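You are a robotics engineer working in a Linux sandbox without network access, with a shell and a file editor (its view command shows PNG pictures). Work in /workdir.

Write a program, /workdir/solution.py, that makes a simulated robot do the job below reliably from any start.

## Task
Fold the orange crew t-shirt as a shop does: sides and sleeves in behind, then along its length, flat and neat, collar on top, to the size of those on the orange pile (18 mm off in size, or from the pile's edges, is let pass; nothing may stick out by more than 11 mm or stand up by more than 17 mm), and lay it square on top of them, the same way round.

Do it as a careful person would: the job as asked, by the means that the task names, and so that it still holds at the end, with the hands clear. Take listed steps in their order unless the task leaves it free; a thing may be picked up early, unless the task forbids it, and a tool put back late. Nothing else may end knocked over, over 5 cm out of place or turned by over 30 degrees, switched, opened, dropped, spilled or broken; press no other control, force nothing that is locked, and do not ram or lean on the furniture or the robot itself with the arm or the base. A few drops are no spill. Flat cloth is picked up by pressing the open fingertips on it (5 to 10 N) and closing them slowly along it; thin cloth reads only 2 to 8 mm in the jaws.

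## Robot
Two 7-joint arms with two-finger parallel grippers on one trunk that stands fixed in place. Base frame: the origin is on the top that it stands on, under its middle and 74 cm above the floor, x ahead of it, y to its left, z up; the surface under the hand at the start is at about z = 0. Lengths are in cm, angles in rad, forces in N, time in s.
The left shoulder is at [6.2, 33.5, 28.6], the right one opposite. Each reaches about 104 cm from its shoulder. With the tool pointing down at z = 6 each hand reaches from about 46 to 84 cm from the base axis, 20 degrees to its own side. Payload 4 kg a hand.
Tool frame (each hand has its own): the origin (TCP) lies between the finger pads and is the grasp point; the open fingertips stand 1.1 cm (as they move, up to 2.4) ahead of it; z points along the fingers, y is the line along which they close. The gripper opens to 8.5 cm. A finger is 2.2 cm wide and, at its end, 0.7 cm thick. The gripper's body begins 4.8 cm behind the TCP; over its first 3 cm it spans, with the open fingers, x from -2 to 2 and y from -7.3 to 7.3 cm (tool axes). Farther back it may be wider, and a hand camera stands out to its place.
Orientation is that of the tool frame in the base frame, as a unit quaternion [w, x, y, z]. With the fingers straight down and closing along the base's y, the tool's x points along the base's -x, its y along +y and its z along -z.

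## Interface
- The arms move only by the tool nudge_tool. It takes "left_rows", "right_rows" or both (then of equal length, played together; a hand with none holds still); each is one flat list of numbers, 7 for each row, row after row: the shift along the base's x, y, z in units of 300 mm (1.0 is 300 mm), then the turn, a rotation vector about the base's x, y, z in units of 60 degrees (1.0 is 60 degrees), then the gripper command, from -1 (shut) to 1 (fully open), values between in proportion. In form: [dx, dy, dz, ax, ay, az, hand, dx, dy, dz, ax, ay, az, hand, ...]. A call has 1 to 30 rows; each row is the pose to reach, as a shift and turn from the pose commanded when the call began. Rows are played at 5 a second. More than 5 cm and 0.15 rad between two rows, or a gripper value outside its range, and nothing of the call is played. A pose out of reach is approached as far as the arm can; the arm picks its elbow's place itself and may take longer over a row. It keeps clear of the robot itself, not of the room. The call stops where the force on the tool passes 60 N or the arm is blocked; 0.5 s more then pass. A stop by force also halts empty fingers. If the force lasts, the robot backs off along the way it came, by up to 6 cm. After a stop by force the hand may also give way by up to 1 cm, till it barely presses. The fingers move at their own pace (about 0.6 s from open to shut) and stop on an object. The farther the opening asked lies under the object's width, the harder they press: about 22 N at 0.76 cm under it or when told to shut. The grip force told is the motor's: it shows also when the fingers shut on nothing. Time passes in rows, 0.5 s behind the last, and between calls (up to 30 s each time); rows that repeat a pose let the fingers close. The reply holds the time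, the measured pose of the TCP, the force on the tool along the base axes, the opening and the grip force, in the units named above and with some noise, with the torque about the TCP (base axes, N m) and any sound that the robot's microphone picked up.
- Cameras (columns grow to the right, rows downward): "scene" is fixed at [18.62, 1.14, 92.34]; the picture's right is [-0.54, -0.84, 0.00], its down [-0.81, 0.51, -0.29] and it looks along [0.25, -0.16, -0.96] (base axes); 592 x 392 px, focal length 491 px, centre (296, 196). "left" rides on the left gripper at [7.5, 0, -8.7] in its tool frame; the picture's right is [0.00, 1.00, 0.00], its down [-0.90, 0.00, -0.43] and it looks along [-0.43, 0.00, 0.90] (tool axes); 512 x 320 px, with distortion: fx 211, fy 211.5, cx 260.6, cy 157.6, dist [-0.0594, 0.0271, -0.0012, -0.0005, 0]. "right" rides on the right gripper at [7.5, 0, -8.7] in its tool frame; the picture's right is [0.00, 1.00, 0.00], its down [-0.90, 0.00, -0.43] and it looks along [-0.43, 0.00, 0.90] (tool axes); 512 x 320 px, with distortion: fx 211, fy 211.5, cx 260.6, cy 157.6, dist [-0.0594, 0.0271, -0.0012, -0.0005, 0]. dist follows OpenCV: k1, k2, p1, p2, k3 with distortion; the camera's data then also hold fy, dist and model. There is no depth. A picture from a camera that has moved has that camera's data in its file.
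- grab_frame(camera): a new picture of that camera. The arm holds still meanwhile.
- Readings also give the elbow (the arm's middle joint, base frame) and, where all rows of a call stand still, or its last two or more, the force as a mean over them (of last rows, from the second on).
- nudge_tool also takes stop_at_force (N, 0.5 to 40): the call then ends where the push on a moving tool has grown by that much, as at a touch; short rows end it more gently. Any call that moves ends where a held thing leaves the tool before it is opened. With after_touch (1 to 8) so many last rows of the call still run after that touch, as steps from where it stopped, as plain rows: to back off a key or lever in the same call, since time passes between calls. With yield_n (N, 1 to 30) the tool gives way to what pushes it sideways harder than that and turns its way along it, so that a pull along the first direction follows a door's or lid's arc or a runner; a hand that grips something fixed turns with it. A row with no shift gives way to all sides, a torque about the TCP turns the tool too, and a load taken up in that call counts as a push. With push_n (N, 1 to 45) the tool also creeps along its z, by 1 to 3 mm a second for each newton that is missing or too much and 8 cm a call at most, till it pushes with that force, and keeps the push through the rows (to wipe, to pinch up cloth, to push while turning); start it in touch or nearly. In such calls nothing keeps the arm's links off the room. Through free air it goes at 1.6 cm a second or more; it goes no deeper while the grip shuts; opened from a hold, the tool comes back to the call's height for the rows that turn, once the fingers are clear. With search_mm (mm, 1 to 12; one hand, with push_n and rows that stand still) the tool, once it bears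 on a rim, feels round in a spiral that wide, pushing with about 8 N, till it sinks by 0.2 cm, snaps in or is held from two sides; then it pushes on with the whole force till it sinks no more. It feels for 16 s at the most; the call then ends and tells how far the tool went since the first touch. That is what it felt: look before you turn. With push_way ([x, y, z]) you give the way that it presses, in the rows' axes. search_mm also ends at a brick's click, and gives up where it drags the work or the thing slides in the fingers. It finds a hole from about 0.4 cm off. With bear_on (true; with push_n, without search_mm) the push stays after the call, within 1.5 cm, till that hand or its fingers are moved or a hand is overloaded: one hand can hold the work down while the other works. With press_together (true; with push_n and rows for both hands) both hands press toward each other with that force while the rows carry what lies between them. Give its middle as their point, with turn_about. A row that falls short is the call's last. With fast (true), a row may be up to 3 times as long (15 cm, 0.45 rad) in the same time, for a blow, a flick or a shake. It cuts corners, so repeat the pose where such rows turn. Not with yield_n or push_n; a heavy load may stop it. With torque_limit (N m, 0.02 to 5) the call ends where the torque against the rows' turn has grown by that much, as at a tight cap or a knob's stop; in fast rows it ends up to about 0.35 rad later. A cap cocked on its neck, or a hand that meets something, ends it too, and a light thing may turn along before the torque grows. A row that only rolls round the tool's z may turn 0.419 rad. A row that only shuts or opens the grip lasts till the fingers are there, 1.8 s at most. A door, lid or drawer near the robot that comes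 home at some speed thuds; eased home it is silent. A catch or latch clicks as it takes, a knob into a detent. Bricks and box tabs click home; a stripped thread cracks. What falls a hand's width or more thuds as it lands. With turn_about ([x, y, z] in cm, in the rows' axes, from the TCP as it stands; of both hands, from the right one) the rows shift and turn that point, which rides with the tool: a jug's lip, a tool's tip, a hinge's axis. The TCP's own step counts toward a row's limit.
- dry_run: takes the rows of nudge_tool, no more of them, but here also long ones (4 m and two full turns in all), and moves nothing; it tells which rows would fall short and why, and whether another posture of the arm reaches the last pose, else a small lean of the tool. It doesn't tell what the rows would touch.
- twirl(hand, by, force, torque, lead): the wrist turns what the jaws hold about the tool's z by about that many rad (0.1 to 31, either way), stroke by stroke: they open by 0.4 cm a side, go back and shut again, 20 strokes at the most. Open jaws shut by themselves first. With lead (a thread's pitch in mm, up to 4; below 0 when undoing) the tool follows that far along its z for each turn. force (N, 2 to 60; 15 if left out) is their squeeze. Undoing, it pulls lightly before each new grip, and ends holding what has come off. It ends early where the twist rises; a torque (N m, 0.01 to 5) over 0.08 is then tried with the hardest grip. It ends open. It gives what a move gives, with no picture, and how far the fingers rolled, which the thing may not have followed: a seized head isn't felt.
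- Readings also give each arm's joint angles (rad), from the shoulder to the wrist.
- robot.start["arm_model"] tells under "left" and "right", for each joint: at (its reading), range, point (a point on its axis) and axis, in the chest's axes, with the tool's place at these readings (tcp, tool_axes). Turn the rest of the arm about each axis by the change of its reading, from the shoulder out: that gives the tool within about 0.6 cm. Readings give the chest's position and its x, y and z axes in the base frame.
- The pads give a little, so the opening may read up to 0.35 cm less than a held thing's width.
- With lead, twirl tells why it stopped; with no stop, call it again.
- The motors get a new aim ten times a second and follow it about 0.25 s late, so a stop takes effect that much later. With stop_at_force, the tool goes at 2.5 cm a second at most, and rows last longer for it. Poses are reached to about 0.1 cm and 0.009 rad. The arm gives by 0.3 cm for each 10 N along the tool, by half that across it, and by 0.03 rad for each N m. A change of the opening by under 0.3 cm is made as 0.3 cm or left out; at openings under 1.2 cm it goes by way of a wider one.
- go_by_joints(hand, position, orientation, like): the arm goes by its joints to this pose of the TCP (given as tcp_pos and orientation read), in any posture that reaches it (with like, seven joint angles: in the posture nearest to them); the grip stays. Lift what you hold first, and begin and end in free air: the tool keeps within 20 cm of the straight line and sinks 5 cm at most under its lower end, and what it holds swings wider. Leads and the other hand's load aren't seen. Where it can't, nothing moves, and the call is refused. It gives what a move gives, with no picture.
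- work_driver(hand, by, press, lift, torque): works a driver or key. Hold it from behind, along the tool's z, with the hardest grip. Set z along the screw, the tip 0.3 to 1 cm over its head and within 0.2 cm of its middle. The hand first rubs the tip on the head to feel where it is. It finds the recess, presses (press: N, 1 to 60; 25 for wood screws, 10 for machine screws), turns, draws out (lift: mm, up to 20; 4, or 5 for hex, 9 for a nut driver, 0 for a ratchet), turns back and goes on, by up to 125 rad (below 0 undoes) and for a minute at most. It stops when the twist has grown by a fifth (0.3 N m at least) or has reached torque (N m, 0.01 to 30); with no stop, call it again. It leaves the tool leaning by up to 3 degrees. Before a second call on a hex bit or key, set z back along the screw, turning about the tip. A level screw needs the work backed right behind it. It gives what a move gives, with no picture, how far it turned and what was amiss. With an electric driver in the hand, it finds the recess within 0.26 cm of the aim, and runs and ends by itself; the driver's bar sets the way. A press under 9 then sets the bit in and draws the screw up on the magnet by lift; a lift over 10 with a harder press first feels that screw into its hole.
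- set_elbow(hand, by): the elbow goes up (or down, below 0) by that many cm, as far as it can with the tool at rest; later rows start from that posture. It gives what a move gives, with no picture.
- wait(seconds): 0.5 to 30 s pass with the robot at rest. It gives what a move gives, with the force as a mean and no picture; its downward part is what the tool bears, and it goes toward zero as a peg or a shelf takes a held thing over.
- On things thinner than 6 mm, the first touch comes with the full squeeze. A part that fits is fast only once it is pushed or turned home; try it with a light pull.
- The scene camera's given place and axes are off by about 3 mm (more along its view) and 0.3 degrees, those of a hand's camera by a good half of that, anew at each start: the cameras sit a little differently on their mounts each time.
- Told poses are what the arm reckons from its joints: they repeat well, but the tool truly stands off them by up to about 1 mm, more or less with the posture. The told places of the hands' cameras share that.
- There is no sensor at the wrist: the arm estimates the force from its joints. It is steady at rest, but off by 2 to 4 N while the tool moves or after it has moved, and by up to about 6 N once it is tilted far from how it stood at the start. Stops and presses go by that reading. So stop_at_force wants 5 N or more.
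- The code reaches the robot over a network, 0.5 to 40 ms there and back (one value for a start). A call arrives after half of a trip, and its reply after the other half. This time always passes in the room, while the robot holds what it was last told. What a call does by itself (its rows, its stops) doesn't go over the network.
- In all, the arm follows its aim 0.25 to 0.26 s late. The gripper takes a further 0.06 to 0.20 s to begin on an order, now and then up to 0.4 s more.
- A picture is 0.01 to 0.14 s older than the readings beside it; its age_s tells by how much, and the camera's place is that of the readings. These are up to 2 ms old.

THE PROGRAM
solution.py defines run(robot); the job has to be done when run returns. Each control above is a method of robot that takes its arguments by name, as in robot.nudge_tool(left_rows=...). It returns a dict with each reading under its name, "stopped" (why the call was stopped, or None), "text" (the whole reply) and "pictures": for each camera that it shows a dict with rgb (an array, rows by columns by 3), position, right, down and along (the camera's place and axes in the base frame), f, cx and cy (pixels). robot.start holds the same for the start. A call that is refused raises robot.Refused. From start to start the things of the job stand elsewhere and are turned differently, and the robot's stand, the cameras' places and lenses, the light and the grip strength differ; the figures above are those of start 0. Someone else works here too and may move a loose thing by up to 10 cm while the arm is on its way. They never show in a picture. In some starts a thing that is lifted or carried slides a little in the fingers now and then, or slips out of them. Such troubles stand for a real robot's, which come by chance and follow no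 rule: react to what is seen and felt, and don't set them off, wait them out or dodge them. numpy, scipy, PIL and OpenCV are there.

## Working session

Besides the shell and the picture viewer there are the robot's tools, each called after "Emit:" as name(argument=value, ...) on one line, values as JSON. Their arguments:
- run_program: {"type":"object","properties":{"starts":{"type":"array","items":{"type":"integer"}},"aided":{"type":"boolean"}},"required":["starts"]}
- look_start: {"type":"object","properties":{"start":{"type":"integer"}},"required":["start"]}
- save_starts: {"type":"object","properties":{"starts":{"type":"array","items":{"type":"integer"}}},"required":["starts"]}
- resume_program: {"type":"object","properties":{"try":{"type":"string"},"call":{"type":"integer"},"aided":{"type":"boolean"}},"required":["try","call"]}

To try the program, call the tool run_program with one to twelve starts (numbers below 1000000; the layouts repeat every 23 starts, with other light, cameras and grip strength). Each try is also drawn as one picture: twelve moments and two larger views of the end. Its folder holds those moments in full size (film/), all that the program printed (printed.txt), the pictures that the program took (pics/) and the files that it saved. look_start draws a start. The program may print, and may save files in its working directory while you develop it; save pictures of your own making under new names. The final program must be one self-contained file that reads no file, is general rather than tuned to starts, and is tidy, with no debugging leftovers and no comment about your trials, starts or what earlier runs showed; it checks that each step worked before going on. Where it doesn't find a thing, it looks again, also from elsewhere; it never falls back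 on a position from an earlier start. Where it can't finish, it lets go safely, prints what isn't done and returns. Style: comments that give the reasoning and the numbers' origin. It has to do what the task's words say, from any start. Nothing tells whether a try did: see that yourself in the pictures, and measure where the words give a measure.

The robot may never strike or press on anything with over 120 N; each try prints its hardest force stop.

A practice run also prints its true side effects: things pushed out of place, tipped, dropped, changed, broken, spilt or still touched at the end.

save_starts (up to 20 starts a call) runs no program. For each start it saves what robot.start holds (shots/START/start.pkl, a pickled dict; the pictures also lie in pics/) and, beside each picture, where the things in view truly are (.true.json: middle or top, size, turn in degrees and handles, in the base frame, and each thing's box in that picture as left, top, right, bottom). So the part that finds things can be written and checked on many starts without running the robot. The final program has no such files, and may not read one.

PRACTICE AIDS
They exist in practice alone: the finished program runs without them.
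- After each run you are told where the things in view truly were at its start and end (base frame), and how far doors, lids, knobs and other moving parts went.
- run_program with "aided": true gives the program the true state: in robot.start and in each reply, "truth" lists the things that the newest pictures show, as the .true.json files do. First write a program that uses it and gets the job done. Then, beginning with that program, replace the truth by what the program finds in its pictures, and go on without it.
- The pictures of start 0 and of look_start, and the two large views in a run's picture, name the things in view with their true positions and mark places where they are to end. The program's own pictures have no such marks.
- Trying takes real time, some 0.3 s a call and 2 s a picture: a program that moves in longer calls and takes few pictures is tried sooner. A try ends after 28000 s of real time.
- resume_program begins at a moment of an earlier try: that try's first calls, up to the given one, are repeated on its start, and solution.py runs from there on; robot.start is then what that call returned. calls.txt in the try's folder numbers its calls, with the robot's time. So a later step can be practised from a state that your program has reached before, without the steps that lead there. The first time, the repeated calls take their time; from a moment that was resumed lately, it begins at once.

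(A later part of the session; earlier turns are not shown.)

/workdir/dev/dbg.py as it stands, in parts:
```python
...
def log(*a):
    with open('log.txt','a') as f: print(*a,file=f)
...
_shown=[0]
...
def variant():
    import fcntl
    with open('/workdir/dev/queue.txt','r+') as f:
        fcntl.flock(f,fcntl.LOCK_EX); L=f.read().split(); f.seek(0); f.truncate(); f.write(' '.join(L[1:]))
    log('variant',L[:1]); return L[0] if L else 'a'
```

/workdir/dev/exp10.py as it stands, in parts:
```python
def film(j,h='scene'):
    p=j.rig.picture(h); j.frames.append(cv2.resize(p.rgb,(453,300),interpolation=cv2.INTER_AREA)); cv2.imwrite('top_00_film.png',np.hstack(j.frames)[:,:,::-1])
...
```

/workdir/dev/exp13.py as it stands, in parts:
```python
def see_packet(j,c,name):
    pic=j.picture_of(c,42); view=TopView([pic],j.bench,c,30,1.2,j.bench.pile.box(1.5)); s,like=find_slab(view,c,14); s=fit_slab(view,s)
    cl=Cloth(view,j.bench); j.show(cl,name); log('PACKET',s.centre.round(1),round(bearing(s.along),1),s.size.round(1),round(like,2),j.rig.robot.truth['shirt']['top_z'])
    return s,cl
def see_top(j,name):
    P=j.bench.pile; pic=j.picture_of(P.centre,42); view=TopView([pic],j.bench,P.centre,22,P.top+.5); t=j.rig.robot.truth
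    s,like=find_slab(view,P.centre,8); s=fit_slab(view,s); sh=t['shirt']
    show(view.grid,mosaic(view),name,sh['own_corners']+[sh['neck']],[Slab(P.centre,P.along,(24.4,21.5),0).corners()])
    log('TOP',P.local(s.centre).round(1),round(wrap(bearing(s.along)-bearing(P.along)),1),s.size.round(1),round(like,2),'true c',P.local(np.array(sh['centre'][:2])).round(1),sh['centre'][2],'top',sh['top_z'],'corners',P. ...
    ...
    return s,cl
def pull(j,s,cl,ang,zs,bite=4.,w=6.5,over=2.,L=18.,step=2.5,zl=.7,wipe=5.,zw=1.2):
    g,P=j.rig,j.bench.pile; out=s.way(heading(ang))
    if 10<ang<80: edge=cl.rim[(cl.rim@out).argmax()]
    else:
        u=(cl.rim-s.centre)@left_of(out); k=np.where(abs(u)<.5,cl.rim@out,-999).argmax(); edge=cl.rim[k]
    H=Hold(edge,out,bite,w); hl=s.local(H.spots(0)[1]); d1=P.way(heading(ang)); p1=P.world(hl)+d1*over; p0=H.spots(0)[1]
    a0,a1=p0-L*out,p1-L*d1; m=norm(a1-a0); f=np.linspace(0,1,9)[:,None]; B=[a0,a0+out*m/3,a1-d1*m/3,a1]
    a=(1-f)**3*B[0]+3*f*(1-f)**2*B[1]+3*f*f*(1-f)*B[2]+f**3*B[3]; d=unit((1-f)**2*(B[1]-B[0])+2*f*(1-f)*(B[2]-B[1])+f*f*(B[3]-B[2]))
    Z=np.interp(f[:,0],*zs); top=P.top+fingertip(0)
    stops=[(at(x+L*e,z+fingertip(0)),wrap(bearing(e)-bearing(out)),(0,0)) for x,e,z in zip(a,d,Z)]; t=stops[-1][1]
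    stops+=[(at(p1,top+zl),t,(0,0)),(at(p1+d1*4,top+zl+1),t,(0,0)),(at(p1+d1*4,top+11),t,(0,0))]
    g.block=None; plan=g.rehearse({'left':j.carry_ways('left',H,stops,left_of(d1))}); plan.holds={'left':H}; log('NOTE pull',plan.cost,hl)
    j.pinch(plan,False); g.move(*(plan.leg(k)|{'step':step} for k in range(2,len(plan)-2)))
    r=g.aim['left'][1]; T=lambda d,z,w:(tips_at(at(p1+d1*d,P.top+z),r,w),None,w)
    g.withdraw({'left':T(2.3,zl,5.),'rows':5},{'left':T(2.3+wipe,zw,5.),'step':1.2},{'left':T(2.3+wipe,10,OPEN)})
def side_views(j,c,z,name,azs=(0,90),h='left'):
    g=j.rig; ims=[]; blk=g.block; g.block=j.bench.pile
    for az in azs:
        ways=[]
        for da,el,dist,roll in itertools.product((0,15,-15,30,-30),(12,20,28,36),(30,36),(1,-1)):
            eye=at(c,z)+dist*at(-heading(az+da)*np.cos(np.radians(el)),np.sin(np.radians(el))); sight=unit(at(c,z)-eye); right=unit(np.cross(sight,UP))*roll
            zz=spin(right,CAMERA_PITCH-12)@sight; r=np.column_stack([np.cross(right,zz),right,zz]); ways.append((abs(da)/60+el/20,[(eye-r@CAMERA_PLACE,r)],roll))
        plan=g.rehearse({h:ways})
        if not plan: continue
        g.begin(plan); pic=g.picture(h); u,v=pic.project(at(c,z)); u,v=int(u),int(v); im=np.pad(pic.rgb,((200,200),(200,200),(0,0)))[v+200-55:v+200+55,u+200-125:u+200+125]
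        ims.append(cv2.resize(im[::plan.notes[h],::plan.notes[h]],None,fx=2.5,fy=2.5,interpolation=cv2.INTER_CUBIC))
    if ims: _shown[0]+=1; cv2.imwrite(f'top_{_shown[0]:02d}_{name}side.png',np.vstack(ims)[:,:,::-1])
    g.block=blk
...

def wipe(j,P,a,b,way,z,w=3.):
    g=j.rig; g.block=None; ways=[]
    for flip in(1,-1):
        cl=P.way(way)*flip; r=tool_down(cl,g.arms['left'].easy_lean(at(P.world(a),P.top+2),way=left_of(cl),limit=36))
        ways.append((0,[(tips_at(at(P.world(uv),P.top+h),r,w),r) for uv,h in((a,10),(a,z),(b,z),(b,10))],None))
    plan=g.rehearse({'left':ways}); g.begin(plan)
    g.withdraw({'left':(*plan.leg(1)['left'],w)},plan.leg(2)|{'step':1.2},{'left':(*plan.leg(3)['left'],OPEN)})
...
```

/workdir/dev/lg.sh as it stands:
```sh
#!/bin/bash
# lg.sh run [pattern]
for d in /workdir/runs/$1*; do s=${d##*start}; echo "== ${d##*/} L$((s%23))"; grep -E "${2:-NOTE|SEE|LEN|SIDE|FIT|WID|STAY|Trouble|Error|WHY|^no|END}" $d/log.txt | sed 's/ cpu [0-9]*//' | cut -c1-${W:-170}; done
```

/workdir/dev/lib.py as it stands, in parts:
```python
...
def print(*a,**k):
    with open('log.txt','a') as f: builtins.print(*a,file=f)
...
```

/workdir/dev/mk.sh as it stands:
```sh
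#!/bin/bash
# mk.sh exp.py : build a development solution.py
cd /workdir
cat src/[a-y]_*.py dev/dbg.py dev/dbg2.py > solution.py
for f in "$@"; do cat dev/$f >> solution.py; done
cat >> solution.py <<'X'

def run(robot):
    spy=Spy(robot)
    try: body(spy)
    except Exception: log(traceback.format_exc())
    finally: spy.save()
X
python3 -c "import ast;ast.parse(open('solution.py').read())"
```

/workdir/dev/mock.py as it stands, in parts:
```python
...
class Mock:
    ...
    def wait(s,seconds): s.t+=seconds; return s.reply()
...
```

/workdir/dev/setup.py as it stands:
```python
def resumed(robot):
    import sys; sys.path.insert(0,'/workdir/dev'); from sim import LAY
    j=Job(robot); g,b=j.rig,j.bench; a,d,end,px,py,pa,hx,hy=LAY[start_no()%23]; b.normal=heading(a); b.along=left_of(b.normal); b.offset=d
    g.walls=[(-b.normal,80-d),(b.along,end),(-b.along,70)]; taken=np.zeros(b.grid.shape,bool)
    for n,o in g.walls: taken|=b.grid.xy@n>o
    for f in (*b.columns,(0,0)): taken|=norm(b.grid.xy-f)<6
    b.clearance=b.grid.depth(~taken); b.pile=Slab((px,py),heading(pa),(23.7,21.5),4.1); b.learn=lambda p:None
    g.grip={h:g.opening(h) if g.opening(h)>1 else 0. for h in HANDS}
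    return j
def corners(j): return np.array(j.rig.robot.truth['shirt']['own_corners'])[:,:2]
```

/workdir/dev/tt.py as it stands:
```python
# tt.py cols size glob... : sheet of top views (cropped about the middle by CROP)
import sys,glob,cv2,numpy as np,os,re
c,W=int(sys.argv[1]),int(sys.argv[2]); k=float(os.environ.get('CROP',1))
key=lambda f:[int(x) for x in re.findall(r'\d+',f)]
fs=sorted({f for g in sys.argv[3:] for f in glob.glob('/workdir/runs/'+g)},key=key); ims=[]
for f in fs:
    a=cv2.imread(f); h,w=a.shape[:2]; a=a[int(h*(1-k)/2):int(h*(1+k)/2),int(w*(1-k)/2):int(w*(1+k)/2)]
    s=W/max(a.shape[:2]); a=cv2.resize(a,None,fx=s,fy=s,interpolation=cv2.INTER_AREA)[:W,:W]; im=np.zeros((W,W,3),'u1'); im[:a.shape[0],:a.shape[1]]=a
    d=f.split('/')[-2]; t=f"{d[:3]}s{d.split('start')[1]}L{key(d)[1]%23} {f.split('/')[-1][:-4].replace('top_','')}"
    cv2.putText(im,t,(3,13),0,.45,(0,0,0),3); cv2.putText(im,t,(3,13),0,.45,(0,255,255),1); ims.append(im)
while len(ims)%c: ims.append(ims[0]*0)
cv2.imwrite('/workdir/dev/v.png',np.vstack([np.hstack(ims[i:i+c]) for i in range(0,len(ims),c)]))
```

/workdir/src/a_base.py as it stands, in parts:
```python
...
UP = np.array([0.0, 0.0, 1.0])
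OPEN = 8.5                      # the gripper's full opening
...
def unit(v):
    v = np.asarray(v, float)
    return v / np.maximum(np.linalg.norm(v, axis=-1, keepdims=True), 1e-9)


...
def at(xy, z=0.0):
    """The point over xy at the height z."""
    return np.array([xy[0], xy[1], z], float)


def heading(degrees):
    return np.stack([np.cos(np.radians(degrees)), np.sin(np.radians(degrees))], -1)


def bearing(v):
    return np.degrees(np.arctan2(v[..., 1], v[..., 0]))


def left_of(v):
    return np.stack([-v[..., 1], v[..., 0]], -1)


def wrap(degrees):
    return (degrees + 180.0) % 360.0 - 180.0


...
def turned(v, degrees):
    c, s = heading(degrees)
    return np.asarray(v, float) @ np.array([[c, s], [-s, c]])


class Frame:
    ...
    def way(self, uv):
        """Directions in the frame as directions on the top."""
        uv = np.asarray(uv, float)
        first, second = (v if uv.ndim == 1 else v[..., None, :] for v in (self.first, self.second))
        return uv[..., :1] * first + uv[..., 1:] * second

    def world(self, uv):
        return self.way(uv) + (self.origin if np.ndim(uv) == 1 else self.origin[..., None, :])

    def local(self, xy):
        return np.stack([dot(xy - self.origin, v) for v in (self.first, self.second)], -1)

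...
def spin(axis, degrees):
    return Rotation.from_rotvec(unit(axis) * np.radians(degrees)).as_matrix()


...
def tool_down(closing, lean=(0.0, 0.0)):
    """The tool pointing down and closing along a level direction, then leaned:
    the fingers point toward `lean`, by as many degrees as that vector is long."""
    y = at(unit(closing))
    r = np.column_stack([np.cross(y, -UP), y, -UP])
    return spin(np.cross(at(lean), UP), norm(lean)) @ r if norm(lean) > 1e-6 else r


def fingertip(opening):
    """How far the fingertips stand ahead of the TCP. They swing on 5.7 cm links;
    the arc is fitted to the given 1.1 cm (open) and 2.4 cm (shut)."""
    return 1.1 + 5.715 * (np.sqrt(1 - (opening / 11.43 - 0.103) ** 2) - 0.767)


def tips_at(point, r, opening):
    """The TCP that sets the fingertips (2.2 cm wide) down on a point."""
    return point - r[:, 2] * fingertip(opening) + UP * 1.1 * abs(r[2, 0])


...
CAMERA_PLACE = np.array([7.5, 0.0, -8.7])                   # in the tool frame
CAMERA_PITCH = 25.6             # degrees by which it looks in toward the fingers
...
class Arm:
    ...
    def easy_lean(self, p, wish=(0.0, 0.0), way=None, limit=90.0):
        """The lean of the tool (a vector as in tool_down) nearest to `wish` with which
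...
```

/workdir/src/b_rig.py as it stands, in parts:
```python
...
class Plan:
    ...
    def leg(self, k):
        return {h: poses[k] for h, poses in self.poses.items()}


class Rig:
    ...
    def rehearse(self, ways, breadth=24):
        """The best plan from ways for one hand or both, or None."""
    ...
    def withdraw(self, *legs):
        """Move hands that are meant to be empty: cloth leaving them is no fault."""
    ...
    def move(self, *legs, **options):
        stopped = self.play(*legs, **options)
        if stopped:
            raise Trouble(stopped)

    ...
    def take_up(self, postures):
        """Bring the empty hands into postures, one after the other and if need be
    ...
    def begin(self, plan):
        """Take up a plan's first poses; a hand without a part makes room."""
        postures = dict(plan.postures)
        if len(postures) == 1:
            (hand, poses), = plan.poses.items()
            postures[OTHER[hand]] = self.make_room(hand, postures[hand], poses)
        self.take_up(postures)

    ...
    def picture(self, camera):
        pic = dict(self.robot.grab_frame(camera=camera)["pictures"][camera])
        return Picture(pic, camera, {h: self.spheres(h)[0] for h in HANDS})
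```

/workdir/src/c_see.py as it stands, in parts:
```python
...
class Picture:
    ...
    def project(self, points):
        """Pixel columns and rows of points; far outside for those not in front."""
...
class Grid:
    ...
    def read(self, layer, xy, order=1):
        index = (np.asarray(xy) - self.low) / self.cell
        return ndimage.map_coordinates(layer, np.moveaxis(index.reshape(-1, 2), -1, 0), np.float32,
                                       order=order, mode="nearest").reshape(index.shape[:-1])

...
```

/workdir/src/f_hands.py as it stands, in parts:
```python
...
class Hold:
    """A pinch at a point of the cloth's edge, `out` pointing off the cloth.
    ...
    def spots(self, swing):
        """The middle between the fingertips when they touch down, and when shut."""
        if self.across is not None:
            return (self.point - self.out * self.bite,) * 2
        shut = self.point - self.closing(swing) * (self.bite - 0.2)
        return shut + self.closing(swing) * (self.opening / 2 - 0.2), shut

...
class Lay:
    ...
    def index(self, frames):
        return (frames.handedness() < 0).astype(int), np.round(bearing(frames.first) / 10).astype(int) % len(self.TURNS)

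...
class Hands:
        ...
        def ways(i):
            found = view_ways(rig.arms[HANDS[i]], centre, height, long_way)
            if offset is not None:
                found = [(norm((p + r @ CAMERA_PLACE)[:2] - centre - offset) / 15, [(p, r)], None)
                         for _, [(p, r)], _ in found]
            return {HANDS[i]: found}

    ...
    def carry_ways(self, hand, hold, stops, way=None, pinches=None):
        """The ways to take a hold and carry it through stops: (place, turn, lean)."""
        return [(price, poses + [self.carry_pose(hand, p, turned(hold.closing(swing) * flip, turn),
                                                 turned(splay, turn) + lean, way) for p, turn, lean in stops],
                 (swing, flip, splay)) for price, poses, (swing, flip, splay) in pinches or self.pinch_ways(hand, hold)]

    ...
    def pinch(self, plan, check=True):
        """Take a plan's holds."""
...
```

View /workdir/dev/v.png

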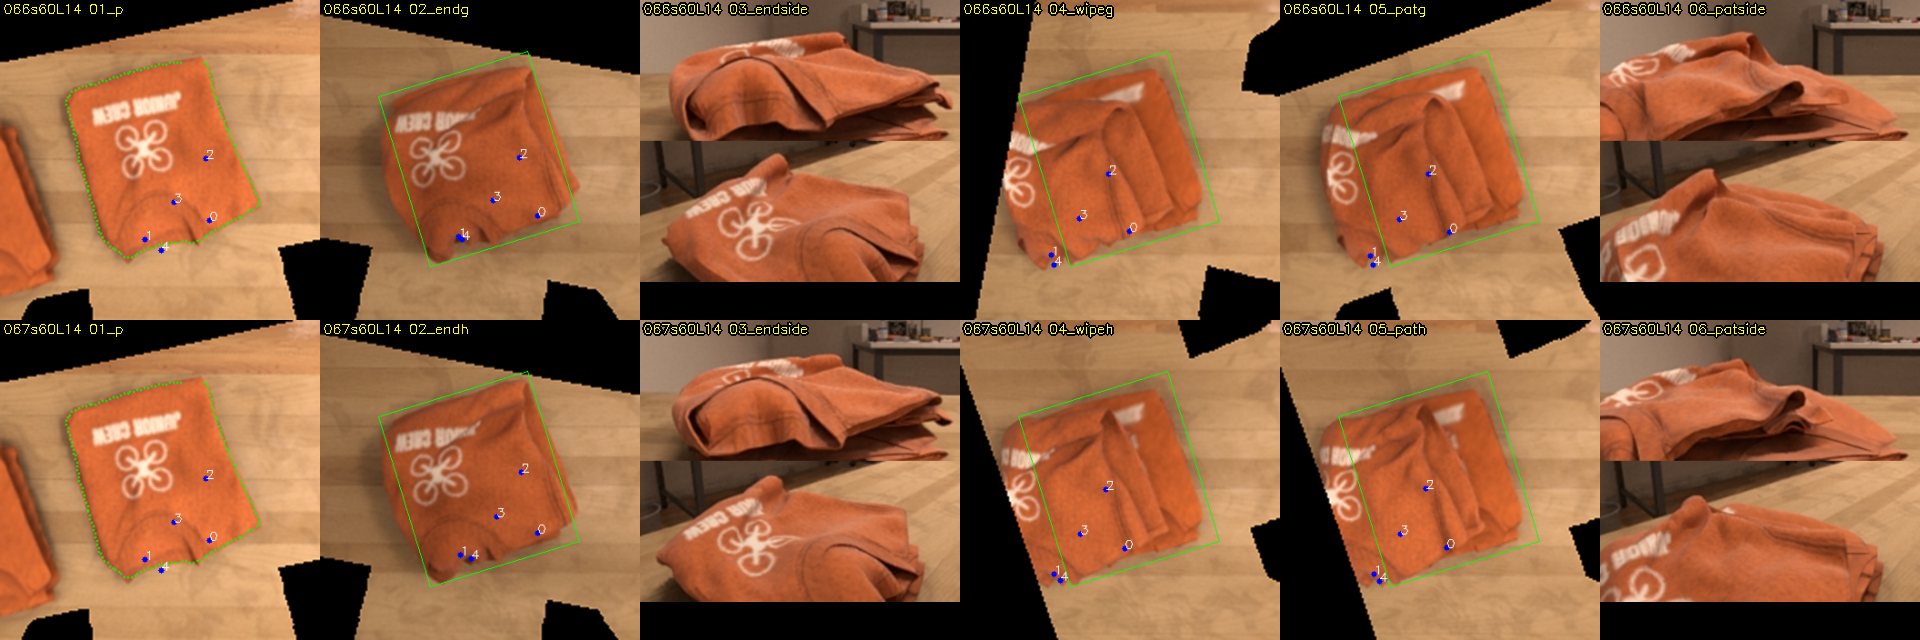

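```bash
cd /workdir; ls runs/063_start60 runs/063_start60/film; python3 - <<'E'
import cv2,numpy as np,glob
a=cv2.imread(sorted(glob.glob('runs/063_start60/top_*'))[-1]); f=cv2.imread('runs/063_start60/film.png'); print(a.shape,f.shape)
b=f[int(f.shape[0]*.58):]
b=cv2.resize(b,None,fx=1300/b.shape[1],fy=1300/b.shape[1]); a=cv2.resize(a,(b.shape[0],b.shape[0]))
cv2.imwrite('dev/v.png',np.hstack([a,b]))
E
```

```text
runs/063_start60:
calls.txt
film
film.png
log.txt
pics
pics.pkl
plan_02_slide.png
plan_04_slide.png
plan_06_slide.png
printed.txt
solution.py
states.pkl
top_01_p0.png
top_03_p1.png
top_05_p2.png
top_07_p3.png
top_08_endc.png

runs/063_start60/film:
00_269s.png
01_269s.png
02_284s.png
03_284s.png
04_300s.png
05_300s.png
06_316s.png
07_316s.png
08_334s.png
09_334s.png
10_345s.png
11_345s.png
(352, 352, 3) (1000, 1280, 3)
```

View /workdir/dev/v.png

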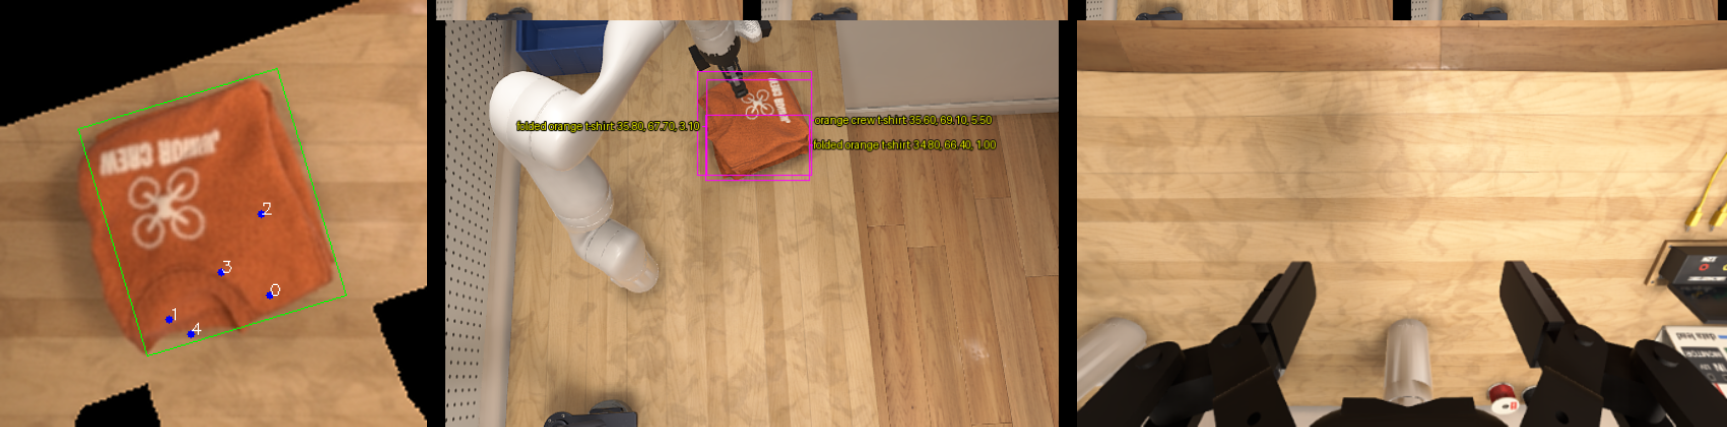

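```bash
cd /workdir; python3 - <<'E'
s=open('dev/exp13.py').read()
s=s[:s.index('def pull')]+s[s.index('def side_views'):s.index('def wipe')]
s+='''
def watch(j,c,z,name,az=90):
    g=j.rig; ways=[]
    for da,el,dist,roll in itertools.product((0,15,-15,30,-30),(5,12,20),(42,50),(1,-1)):
        eye=at(c,z)+dist*at(-heading(az+da)*np.cos(np.radians(el)),np.sin(np.radians(el))); sight=unit(at(c,z)-eye); right=unit(np.cross(sight,UP))*roll
        zz=spin(right,CAMERA_PITCH-12)@sight; r=np.column_stack([np.cross(right,zz),right,zz]); ways.append((abs(da)/60+el/20,[(eye-r@CAMERA_PLACE,r)],roll))
    plan=g.rehearse({'right':ways}); g.take_up(plan.postures); roll=plan.notes['right']; ims=[]
    def snap(p):
        pic=g.picture('right'); u,v=pic.project(p); u,v=int(u),int(v); im=np.pad(pic.rgb,((200,200),(200,200),(0,0)))[v+200-75:v+200+75,u+200-75:u+200+75]
        _shown[0]+=1; cv2.imwrite(f'top_{_shown[0]:02d}_{name}.png',cv2.resize(im[::roll,::roll,::-1],None,fx=2.2,fy=2.2,interpolation=cv2.INTER_CUBIC))
    return snap
def carry(j,s,cl,ang,path,bite,w,snaps=(),over=0.,zl=.7,trail=0,step=3.,az=90):
    # path: (share of the way from packet to pile, offset along the pull, fingertip height)
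    g,P=j.rig,j.bench.pile; out=s.way(heading(ang))
    if 10<ang<80: edge=cl.rim[(cl.rim@out).argmax()]
    else:
        u=(cl.rim-s.centre)@left_of(out); k=np.where(abs(u)<.5,cl.rim@out,-999).argmax(); edge=cl.rim[k]
    H=Hold(edge,out,bite,w); hl=s.local(H.spots(0)[1]); d1=P.way(heading(ang)); p1=P.world(hl)+d1*over; p0=H.spots(0)[1]; T=wrap(bearing(d1)-bearing(out))
    stops=[(at(p0+(p1-p0)*f+turned(out,T*f)*a,z+fingertip(0)),T*f,(0,0)) for f,a,z in path]; top=P.top+fingertip(0); tr=-d1*trail; back=d1*fingertip(0)*np.sin(np.radians(trail))
    stops+=[(at(p1+back,top+zl),T,tr),(at(p1+back+d1*4,top+zl+1.5),T,tr),(at(p1+d1*4,top+11),T,(0,0))]
    snap=watch(j,(p0+p1)/2,8,'mid',az) if snaps else None
    g.block=None; plan=g.rehearse({'left':j.carry_ways('left',H,stops,left_of(d1))}); plan.holds={'left':H}; log('NOTE pull',plan.cost,hl)
    j.pinch(plan,False); legs=[]
    for k in range(2,len(plan)-2):
        legs.append(plan.leg(k)|{'step':step})
        if k-2 in snaps or k==len(plan)-3:
            g.move(*legs); legs=[]
            if k-2 in snaps: p=g.aim['left'][0]; snap(at(p,p[2]/2))
    p=g.aim['left'][0]; g.withdraw({'left':(p+at(d1*2.3,-.3),None,5.),'rows':4},plan.leg(-2),{'left':(*plan.leg(-1)['left'],OPEN)})
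def body(robot):
    v=variant(); j=resumed(robot); P=j.bench.pile; c=np.array(robot.truth['shirt']['centre'][:2]); A=bearing(P.first)
    s,cl=see_packet(j,c,'p')
    if v=='i': carry(j,s,cl,90,[(.03,0,4),(.1,0,7.5),(.35,0,7.5),(.7,0,7),(.95,0,6)],4,6.5,(1,2,3),az=40)
    if v=='j': carry(j,s,cl,0,[(0,-1,6),(0,-7,16),(0,-16,22),(0,-19,29),(1,-21,29),(1,-21,26),(1,-12,21),(1,-5,13)],2.5,5,(1,3,6),trail=15,over=.5)
    see_top(j,'end'+v); side_views(j,P.centre,5.5,'end',(A,A-90)); robot.wait(seconds=.5)
'''
open('dev/exp14.py','w').write(s)
E
echo "i j" > dev/queue.txt; dev/mk.sh setup.py exp14.py
```

```text
(no output)
```

Emit:
resume_program(try="063_start60", call=156, aided=true)

```text
start 60: the program ran to its end; ended at 335 s after 4 calls; force stops 0; side effects: none; picture: runs/068_start60/film.png
truly, at the start (base frame, cm): orange crew t-shirt middle [39.8, 39.5, 3.0], its own corners (two of the hem, then the upper outer ends) [[47.7, 38.4, 0.2], [40.6, 42.5, 0.5], [40.0, 48.2, 0.1], [46.3, 31.3, 0.1]], the middle of its top edge [29.7, 40.8, 0.9], 18% lying open; folded orange t-shirt middle [35.8, 67.7, 3.1], turned 107.0 degrees; folded orange t-shirt middle [34.8, 66.4, 1.0], turned 105.0 degrees
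truly, at the end (base frame, cm): orange crew t-shirt middle [44.4, 41.2, 1.1], its own corners (two of the hem, then the upper outer ends) [[35.5, 34.3, 0.5], [32.9, 43.2, 0.6], [44.0, 34.8, 1.1], [38.0, 39.2, 1.6]], the middle of its top edge [31.3, 40.9, 0.2], 28% lying open; folded orange t-shirt middle [35.8, 67.7, 3.1], turned 107.0 degrees; folded orange t-shirt middle [34.8, 66.4, 1.0], turned 105.0 degrees
```

Emit:
resume_program(try="063_start60", call=156, aided=true)

```text
start 60: the program ran to its end; ended at 335 s after 3 calls; force stops 0; side effects: none; picture: runs/069_start60/film.png
truly, at the start (base frame, cm): orange crew t-shirt middle [39.8, 39.5, 3.0], its own corners (two of the hem, then the upper outer ends) [[47.7, 38.4, 0.2], [40.6, 42.5, 0.5], [40.0, 48.2, 0.1], [46.3, 31.3, 0.1]], the middle of its top edge [29.7, 40.8, 0.9], 18% lying open; folded orange t-shirt middle [35.8, 67.7, 3.1], turned 107.0 degrees; folded orange t-shirt middle [34.8, 66.4, 1.0], turned 105.0 degrees
truly, at the end (base frame, cm): orange crew t-shirt middle [44.4, 41.2, 1.1], its own corners (two of the hem, then the upper outer ends) [[35.5, 34.3, 0.5], [32.9, 43.2, 0.6], [44.0, 34.8, 1.1], [38.0, 39.2, 1.6]], the middle of its top edge [31.3, 40.9, 0.2], 28% lying open; folded orange t-shirt middle [35.8, 67.7, 3.1], turned 107.0 degrees; folded orange t-shirt middle [34.8, 66.4, 1.0], turned 105.0 degrees
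```

```bash
cd /workdir; for r in 068 069; do W=300 dev/lg.sh $r 'TOP|NOTE|Error|nudge.*o0\.'; done; python3 dev/tt.py 6 320 '06[89]*/top_*'
```

```text
== 068_start60 L14
== 069_start60 L14
    g.block=None; plan=g.rehearse({'left':j.carry_ways('left',H,stops,left_of(d1))}); plan.holds={'left':H}; log('NOTE pull',plan.cost,hl)
AttributeError: 'NoneType' object has no attribute 'holds' and no __dict__ for setting new attributes
```

View /workdir/dev/v.png

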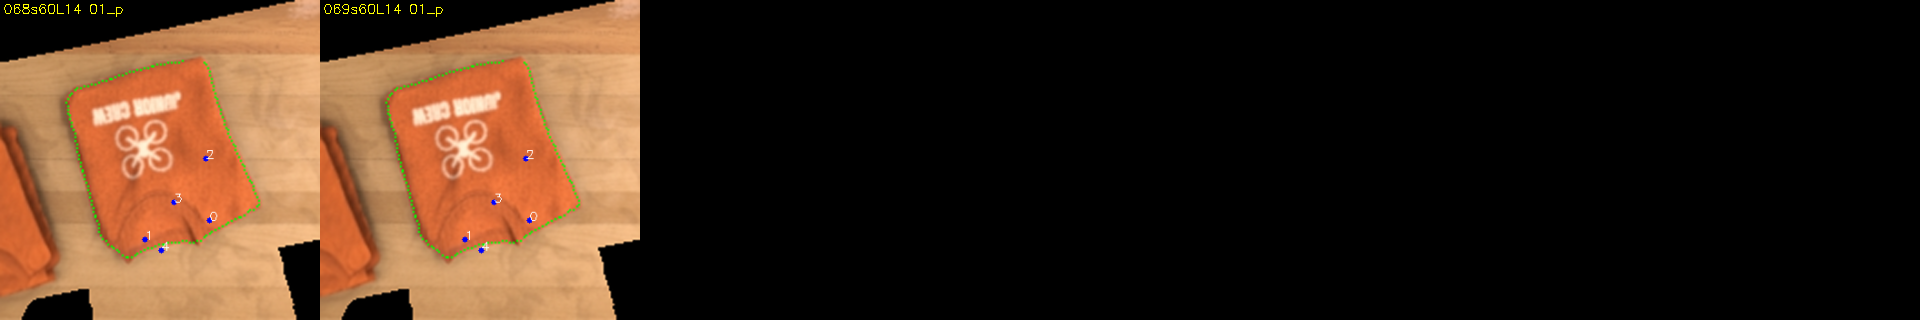

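```bash
cd /workdir; tail -8 runs/068_start60/log.txt | cut -c1-250; sed -i 's/for da,el,dist,roll in itertools.product((0,15,-15,30,-30),(5,12,20),(42,50),(1,-1)):/for da,el,dist,roll in itertools.product((0,15,-15),(8,15,22),(50,58),(1,-1)):/; s/s,cl=see_packet(j,c,.p.)$/s,cl=see_packet(j,c,"p"); j.bench.offset+=4/; s/,az=40)/,az=80)/' dev/exp14.py; echo "i j" > dev/queue.txt; dev/mk.sh setup.py exp14.py
```

```text
  File "solution.py", line 493, in swing
    return self.move(*({hand: pose} for pose in zip(places, axes)))
           ~~~~~~~~~^^^^^^^^^^^^^^^^^^^^^^^^^^^^^^^^^^^^^^^^^^^^^^^
  File "solution.py", line 480, in move
    raise Trouble(stopped)
<run_path>.Trouble: the pose was not reached

END real 7 sim 335.3
```

```bash
cd /workdir; grep -E '^#' runs/068_start60/log.txt | cut -c1-330
```

```text
#1 go_by  t=329.1 real=1 l:[38.8, 40.0, 32.1] F[0.2, 0.5, -0.6] o8.48 
#2 pic[0] left  [[35.5, 34.3, 0.5], [32.9, 43.2, 0.6], [44.0, 34.8, 1.1], [38.0, 39.2, 1.6]] [31.3, 40.9, 0.2] 0.28 3.5
#3 go_by_joints REFUSED it found no way there; nothing moved
#4 nudge  t=335.3 real=4 r:[36.8, 28.4, 20.3] F[3.1, 0.3, 0.0] o8.53 
```

Emit:
resume_program(try="063_start60", call=156, aided=true)

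```text
start 60: the program ran to its end; ended at 361 s after 23 calls; force stops 0; side effects: none; picture: runs/070_start60/film.png
truly, at the start (base frame, cm): orange crew t-shirt middle [39.8, 39.5, 3.0], its own corners (two of the hem, then the upper outer ends) [[47.7, 38.4, 0.2], [40.6, 42.5, 0.5], [40.0, 48.2, 0.1], [46.3, 31.3, 0.1]], the middle of its top edge [29.7, 40.8, 0.9], 18% lying open; folded orange t-shirt middle [35.8, 67.7, 3.1], turned 107.0 degrees; folded orange t-shirt middle [34.8, 66.4, 1.0], turned 105.0 degrees
truly, at the end (base frame, cm): orange crew t-shirt middle [36.4, 66.4, 5.4], its own corners (two of the hem, then the upper outer ends) [[27.7, 59.4, 4.4], [26.1, 68.7, 4.9], [36.0, 60.1, 5.2], [30.2, 64.5, 6.0]], the middle of its top edge [24.9, 67.6, 4.5], 26% lying open; folded orange t-shirt middle [35.4, 68.8, 3.1], turned 108.0 degrees; folded orange t-shirt middle [34.7, 66.8, 1.0], turned 105.0 degrees; parts bin middle [-9.5, 93.5, 6.3], turned 92.0 degrees
```

Emit:
resume_program(try="063_start60", call=156, aided=true)

```text
start 60: the program ran to its end; ended at 371 s after 23 calls; force stops 0; side effects: none; picture: runs/071_start60/film.png
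truly, at the start (base frame, cm): orange crew t-shirt middle [39.8, 39.5, 3.0], its own corners (two of the hem, then the upper outer ends) [[47.7, 38.4, 0.2], [40.6, 42.5, 0.5], [40.0, 48.2, 0.1], [46.3, 31.3, 0.1]], the middle of its top edge [29.7, 40.8, 0.9], 18% lying open; folded orange t-shirt middle [35.8, 67.7, 3.1], turned 107.0 degrees; folded orange t-shirt middle [34.8, 66.4, 1.0], turned 105.0 degrees
truly, at the end (base frame, cm): orange crew t-shirt middle [34.4, 66.1, 6.5], its own corners (two of the hem, then the upper outer ends) [[34.3, 60.5, 5.2], [33.0, 60.3, 4.3], [31.5, 59.3, 5.7], [28.6, 57.6, 6.6]], the middle of its top edge [22.8, 68.5, 5.0], 23% lying open; folded orange t-shirt middle [35.8, 67.7, 3.1], turned 107.0 degrees; folded orange t-shirt middle [34.8, 66.4, 1.0], turned 105.0 degrees; parts bin middle [-9.5, 93.5, 6.3], turned 92.0 degrees
```

```bash
cd /workdir; for r in 070 071; do W=300 dev/lg.sh $r 'TOP|NOTE|Error|Trouble|nudge.*o0\.'; done; python3 dev/tt.py 6 320 '07[01]*/top_*'
```

```text
== 070_start60 L14
NOTE pull 0.010836538878851729 [0.27949157 6.9770752 ]
#6 nudge  t=343.1 real=14 l:[42.4, 47.9, 3.1] F[-0.6, 4.8, 10.4] o0.71 
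#7 nudge  t=344.4 real=11 l:[41.5, 50.4, 9.9] F[0.7, 3.1, -0.3] o0.63 
#9 nudge  t=345.5 real=9 l:[39.4, 57.1, 9.9] F[0.6, 2.1, -0.9] o0.63 
#11 nudge  t=346.8 real=10 l:[36.5, 66.4, 9.3] F[-0.2, 1.3, -0.2] o0.63 
#13 nudge  t=348.3 real=14 l:[34.2, 74.4, 7.5] F[1.6, -2.8, 7.4] o0.67 
TOP [-0.1 -0.2] 0.5 [24.  23.3] 0.87 true c [ 0.2 -1.4] 5.4 top 8.4 corners [[9.9, -11.0], [10.4, 7.3], [-12.2, 6.9], [-10.5, -11.5]] own [[-10.2, -5.6], [-9.0, 3.8], [-2.0, -7.3], [-6.3, -1.4], [-10.5, 3.1]] [4.4, 4.9, 5.2, 6.0, 4.5] pile [35.4, 68.8, 3.1] 108.0
== 071_start60 L14
NOTE pull 0.029962086242552814 [10.09028939  0.25847941]
#6 nudge  t=343.1 real=10 l:[53.9, 44.3, 3.1] F[3.0, 2.4, 5.6] o0.32 
#7 nudge  t=345.0 real=11 l:[47.0, 42.1, 18.4] F[-0.9, 2.2, -1.4] o0.17 
#9 nudge  t=347.1 real=11 l:[35.5, 38.6, 31.4] F[0.3, 0.7, -2.1] o0.17 
#11 nudge  t=350.6 real=19 l:[34.4, 67.5, 23.4] F[-0.1, 1.9, -1.8] o0.17 
#13 nudge  t=352.9 real=14 l:[46.5, 71.2, 7.2] F[-0.6, 1.5, 0.4] o0.17 
TOP [-0.4 -0.9] 3.3 [24.5 22.6] 0.76 true c [-1.8 -1.1] 6.5 top 9.5 corners [[9.9, -5.1], [7.1, 6.2], [-12.5, 9.5], [-9.8, -12.2]] own [[-3.5, -6.4], [-4.8, -6.3], [-6.6, -6.8], [-9.8, -7.6], [-12.2, 4.6]] [5.2, 4.3, 5.7, 6.6, 5.0] pile [35.8, 67.7, 3.1] 107.0
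```

View /workdir/dev/v.png

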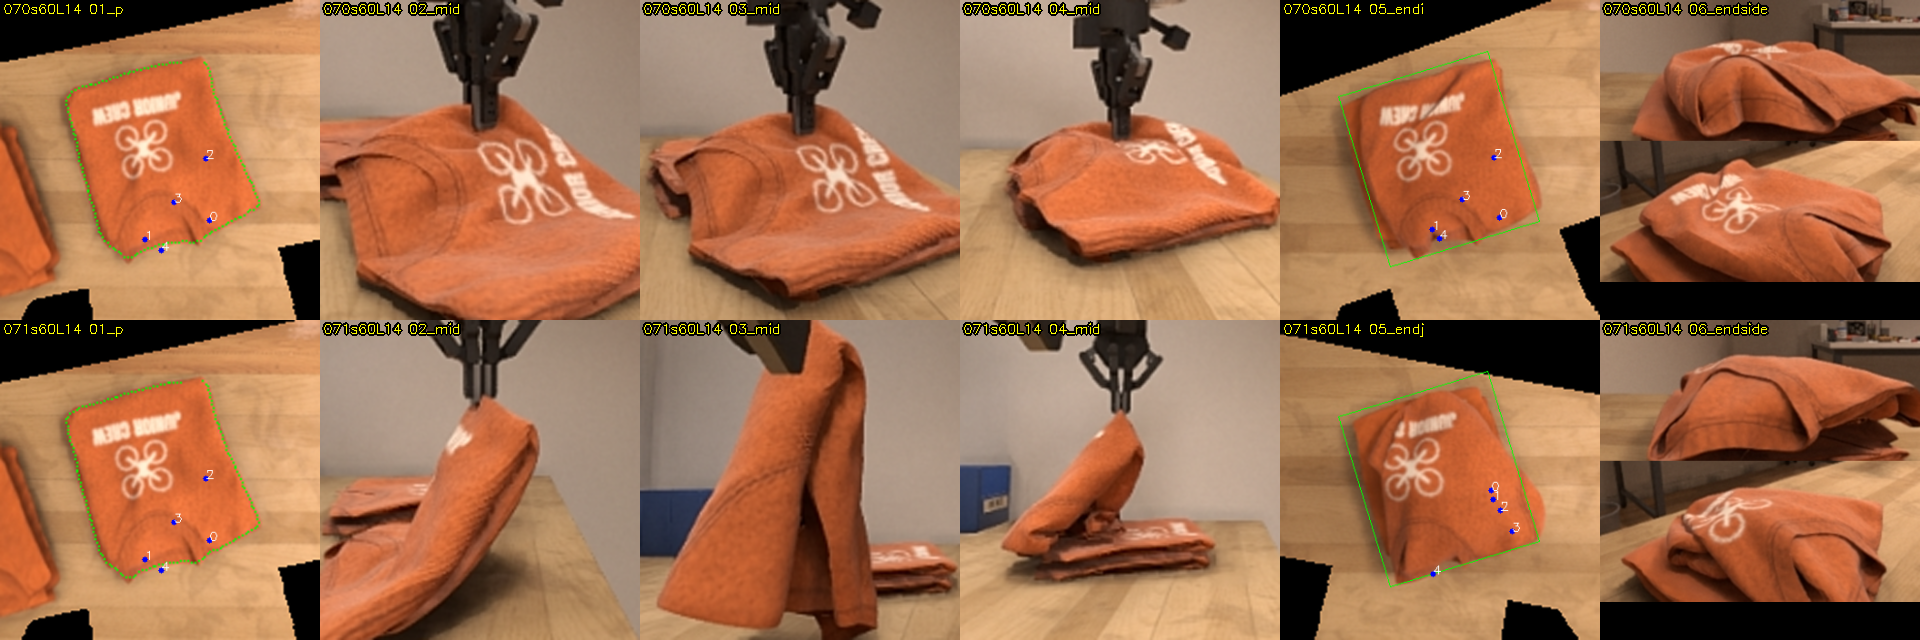

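```bash
cd /workdir; python3 - <<'E'
s=open('dev/exp14.py').read()
s=s[:s.index('def carry')]
s=s.replace("j.rig.robot.truth['shirt']['top_z'])","j.rig.robot.truth['shirt']['top_z'],s.local(np.array(j.rig.robot.truth['shirt']['corners'])[:,:2]).round(1).tolist())")
s+='''
def carry(j,s,cl,u0,path,bite,w,over=0.,zl=.7,trail=0,step=3.,off=4.):
    # path: (share of the way from packet to pile, offset along the pull, fingertip height, trail)
    g,P=j.rig,j.bench.pile; out=s.second; uv=s.local(cl.rim); edge=cl.rim[np.where(abs(uv[:,0]-u0)<.5,uv[:,1],-999).argmax()]
    H=Hold(edge,out,bite,w); hl=s.local(H.spots(0)[1]); d1=P.second; p1=P.world(hl)+d1*over; p0=H.spots(0)[1]; T=wrap(bearing(d1)-bearing(out)); top=P.top
    def stop(p,z,t,tr): return (at(p,z)+fingertip(0)*at(d1*np.sin(np.radians(tr)),np.cos(np.radians(tr))),t,-d1*tr)
    stops=[stop(p0+(p1-p0)*f+turned(out,T*f)*a,z,T*f,tr) for f,a,z,tr in path]
    stops+=[stop(p1,top+zl,T,trail),stop(p1+d1*off,top+zl+1.5,T,trail),stop(p1+d1*off,top+11,T,0)]
    g.block=None; plan=g.rehearse({'left':j.carry_ways('left',H,stops,left_of(d1))}); plan.holds={'left':H}; log('NOTE pull',plan.cost,hl)
    j.pinch(plan,False); g.move(*(plan.leg(k)|{'step':step} for k in range(2,len(plan)-2)))
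    p,r=g.aim['left']; y=r[:,1]*np.sign(r[:2,1]@d1)
    g.withdraw({'left':(p+y*2.3+r[:,2]*.3,None,5.),'rows':4},{'left':(p+y*2.3-r[:,2]*4+UP*2,)},{'left':(*plan.leg(-1)['left'],OPEN)})
def body(robot):
    v=variant(); j=resumed(robot); P=j.bench.pile; c=np.array(robot.truth['shirt']['centre'][:2]); A=bearing(P.first)
    s,cl=see_packet(j,c,"p")
    if v=='k': carry(j,s,cl,0,[(.02,0,4,5),(.08,0,10.5,25),(1,-1,10.5,25)],4,6.5,trail=25,zl=1.)
    if v=='l': carry(j,s,cl,1.5,[(.0,0,4,0),(.03,0,11,0),(1,-1.2,11,0)],3.6,6.2,zl=1.)
    see_top(j,'end'+v); side_views(j,P.centre,5.5,'end',(A,A+90)); robot.wait(seconds=.5)
'''
open('dev/exp15.py','w').write(s)
E
echo "k l" > dev/queue.txt; dev/mk.sh setup.py exp15.py
```

```text
(no output)
```

Emit:
resume_program(try="063_start60", call=156, aided=true)

```text
start 60: the program ran to its end; ended at 355 s after 16 calls; force stops 0; side effects: none; picture: runs/072_start60/film.png
truly, at the start (base frame, cm): orange crew t-shirt middle [39.8, 39.5, 3.0], its own corners (two of the hem, then the upper outer ends) [[47.7, 38.4, 0.2], [40.6, 42.5, 0.5], [40.0, 48.2, 0.1], [46.3, 31.3, 0.1]], the middle of its top edge [29.7, 40.8, 0.9], 18% lying open; folded orange t-shirt middle [35.8, 67.7, 3.1], turned 107.0 degrees; folded orange t-shirt middle [34.8, 66.4, 1.0], turned 105.0 degrees
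truly, at the end (base frame, cm): orange crew t-shirt middle [36.4, 67.4, 5.5], its own corners (two of the hem, then the upper outer ends) [[28.1, 59.8, 4.5], [26.3, 70.3, 4.4], [36.5, 61.1, 5.3], [30.3, 65.1, 6.3]], the middle of its top edge [24.1, 67.9, 4.3], 26% lying open; folded orange t-shirt middle [35.6, 68.4, 3.1], turned 107.0 degrees; folded orange t-shirt middle [34.7, 67.1, 1.0], turned 104.0 degrees
```

Emit:
resume_program(try="063_start60", call=156, aided=true)

```text
start 60: the program ran to its end; ended at 356 s after 16 calls; force stops 0; side effects: none; picture: runs/073_start60/film.png
truly, at the start (base frame, cm): orange crew t-shirt middle [39.8, 39.5, 3.0], its own corners (two of the hem, then the upper outer ends) [[47.7, 38.4, 0.2], [40.6, 42.5, 0.5], [40.0, 48.2, 0.1], [46.3, 31.3, 0.1]], the middle of its top edge [29.7, 40.8, 0.9], 18% lying open; folded orange t-shirt middle [35.8, 67.7, 3.1], turned 107.0 degrees; folded orange t-shirt middle [34.8, 66.4, 1.0], turned 105.0 degrees
truly, at the end (base frame, cm): orange crew t-shirt middle [37.3, 67.6, 5.5], its own corners (two of the hem, then the upper outer ends) [[29.6, 59.1, 4.6], [29.8, 68.9, 4.3], [37.9, 61.3, 5.2], [31.4, 64.4, 6.4]], the middle of its top edge [25.3, 66.8, 4.3], 27% lying open; folded orange t-shirt middle [35.8, 67.7, 3.1], turned 107.0 degrees; folded orange t-shirt middle [34.8, 66.4, 1.0], turned 105.0 degrees
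```

```bash
cd /workdir; for r in 072 073; do W=300 dev/lg.sh $r 'TOP|PACKET|NOTE|Error|Trouble|nudge.*o0\.'; done; python3 dev/tt.py 4 440 '07[23]*/top_*end*'
```

```text
== 072_start60 L14
PACKET [44.1 41. ] 17.2 [25.1 22.2] 0.93 3.5 [[10.8, -9.3], [11.1, 9.8], [-12.9, 8.3], [-10.5, -11.1]]
NOTE pull 0.04347315719267095 [0.13191423 6.96989247]
#5 nudge  t=334.6 real=10 l:[42.4, 47.9, 3.1] F[0.0, 4.8, 11.8] o0.67 
#6 nudge  t=338.4 real=24 l:[33.6, 75.4, 7.4] F[1.2, 1.9, 1.0] o0.63 
TOP [0.1 0.1] 2.9 [24.3 22.4] 0.88 true c [ 0.5 -0.5] 5.5 top 8.3 corners [[11.2, -9.6], [8.2, 9.6], [-11.6, 7.8], [-9.7, -11.6]] own [[-9.7, -5.3], [-8.3, 5.3], [-1.3, -6.5], [-6.0, -0.9], [-11.1, 3.6]] [4.5, 4.4, 5.3, 6.3, 4.3] pile [35.6, 68.4, 3.1] 107.0
== 073_start60 L14
PACKET [44.1 41. ] 17.2 [25.1 22.2] 0.93 3.5 [[10.8, -9.3], [11.1, 9.8], [-12.9, 8.3], [-10.5, -11.1]]
NOTE pull 0.011146559711107465 [1.27909175 7.37100556]
#5 nudge  t=335.0 real=16 l:[43.3, 48.6, 3.2] F[-0.4, 3.6, 8.4] o0.53 
#6 nudge  t=338.9 real=36 l:[34.8, 75.2, 7.6] F[0.7, 1.0, 2.6] o0.48 
TOP [ 0.7 -0.3] 7.9 [24.7 23. ] 0.88 true c [ 1.4 -0.5] 5.5 top 8.4 corners [[12.5, -9.5], [9.4, 10.8], [-11.2, 7.0], [-8.0, -12.7]] own [[-8.4, -6.4], [-5.4, 2.9], [0.1, -6.7], [-5.2, -1.9], [-10.3, 2.2]] [4.6, 4.3, 5.2, 6.4, 4.3] pile [35.8, 67.7, 3.1] 107.0
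```

View /workdir/dev/v.png

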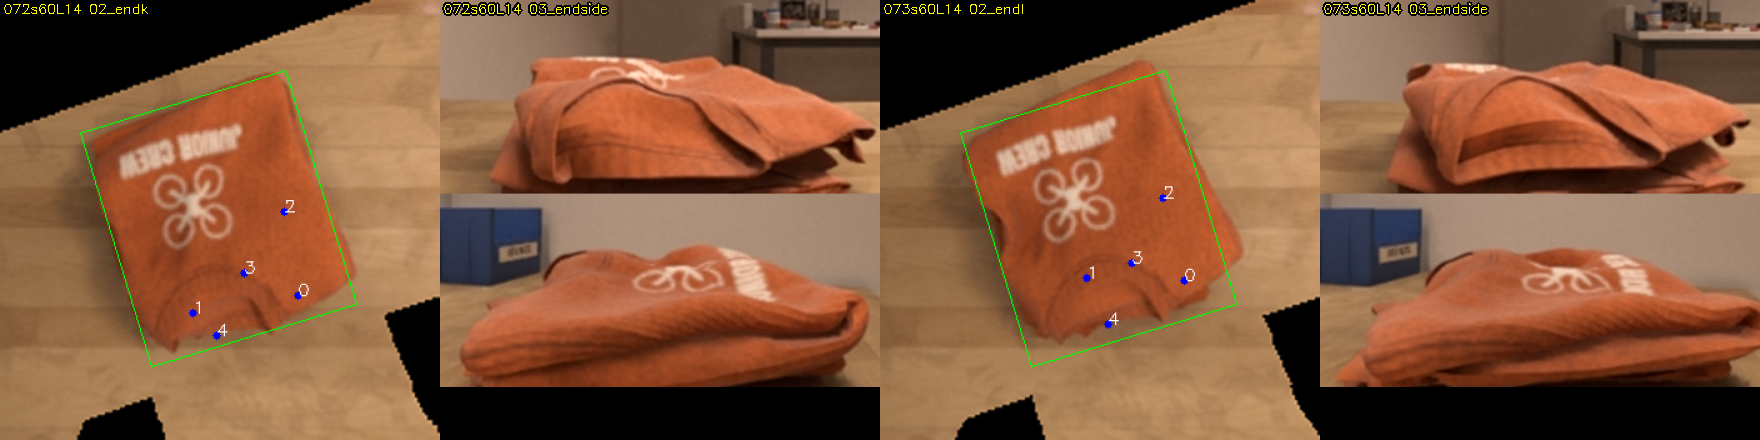

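```bash
cd /workdir; python3 - <<'E'
s=open('dev/exp15.py').read()
s=s[:s.index('def body')]
s+='''
def strokes(j,P,S,w=3.):
    g=j.rig; g.block=None; ways=[]
    for flip in(1,-1):
        cl=P.first*flip; r=tool_down(cl,g.arms['left'].easy_lean(at(P.centre,P.top+2),way=left_of(cl),limit=36))
        T=lambda uv,h:(tips_at(at(P.world(uv),P.top+h),r,w),r)
        ways.append((0,[T(S[0][0],11)]+[x for a,b,z in S for x in(T(a,5.5),T(a,z),T(b,z),T(b,5.5))],None))
    plan=g.rehearse({'left':ways}); g.begin(plan)
    g.withdraw(*({'left':(*plan.leg(k)['left'],w),'rows':2 if k%4 in(2,3) else 1} for k in range(1,len(plan))),{'left':(plan.leg(-1)['left'][0]+UP*6,None,OPEN)})
def body(robot):
    v=variant(); j=resumed(robot); P=j.bench.pile; c=np.array(robot.truth['shirt']['centre'][:2]); A=bearing(P.first)
    s,cl=see_packet(j,c,"p"); z={'m':10.5,'n':12}[v]
    carry(j,s,cl,-.4,[(.02,0,4,5),(.08,0,z,25),(1,-1 if v=='m' else -1.5,z,25)],4,6.5,trail=25,zl=1.)
    drags=[((7,6.5),(9,7.8),.8),((-6.5,7),(-7.3,8.6),.8)]; pats=[(p,p,.2) for p in((-9,0),(5,5),(9,6),(9,0),(9,-6),(-5,0))]
    see_top(j,'end'+v)
    for k,S in enumerate([drags,pats] if v=='m' else [pats,drags]):
        strokes(j,P,S); see_top(j,f'end{v}{k}')
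        side_views(j,P.centre,5.5,'end',(A,A+90))
    robot.wait(seconds=.5)
'''
open('dev/exp16.py','w').write(s)
E
echo "m n" > dev/queue.txt; dev/mk.sh setup.py exp16.py
```

```text
(no output)
```

Emit:
resume_program(try="063_start60", call=156, aided=true)

```text
start 60: the program ran to its end; ended at 420 s after 60 calls; force stops 0; side effects: none; picture: runs/074_start60/film.png
truly, at the start (base frame, cm): orange crew t-shirt middle [39.8, 39.5, 3.0], its own corners (two of the hem, then the upper outer ends) [[47.7, 38.4, 0.2], [40.6, 42.5, 0.5], [40.0, 48.2, 0.1], [46.3, 31.3, 0.1]], the middle of its top edge [29.7, 40.8, 0.9], 18% lying open; folded orange t-shirt middle [35.8, 67.7, 3.1], turned 107.0 degrees; folded orange t-shirt middle [34.8, 66.4, 1.0], turned 105.0 degrees
truly, at the end (base frame, cm): orange crew t-shirt middle [36.1, 67.9, 5.3], its own corners (two of the hem, then the upper outer ends) [[27.5, 60.4, 4.6], [24.6, 70.1, 4.7], [36.0, 61.4, 5.2], [29.6, 65.8, 5.1]], the middle of its top edge [23.2, 69.0, 4.3], 28% lying open; folded orange t-shirt middle [35.4, 68.7, 3.1], turned 107.0 degrees; folded orange t-shirt middle [34.6, 67.1, 1.0], turned 104.0 degrees
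```

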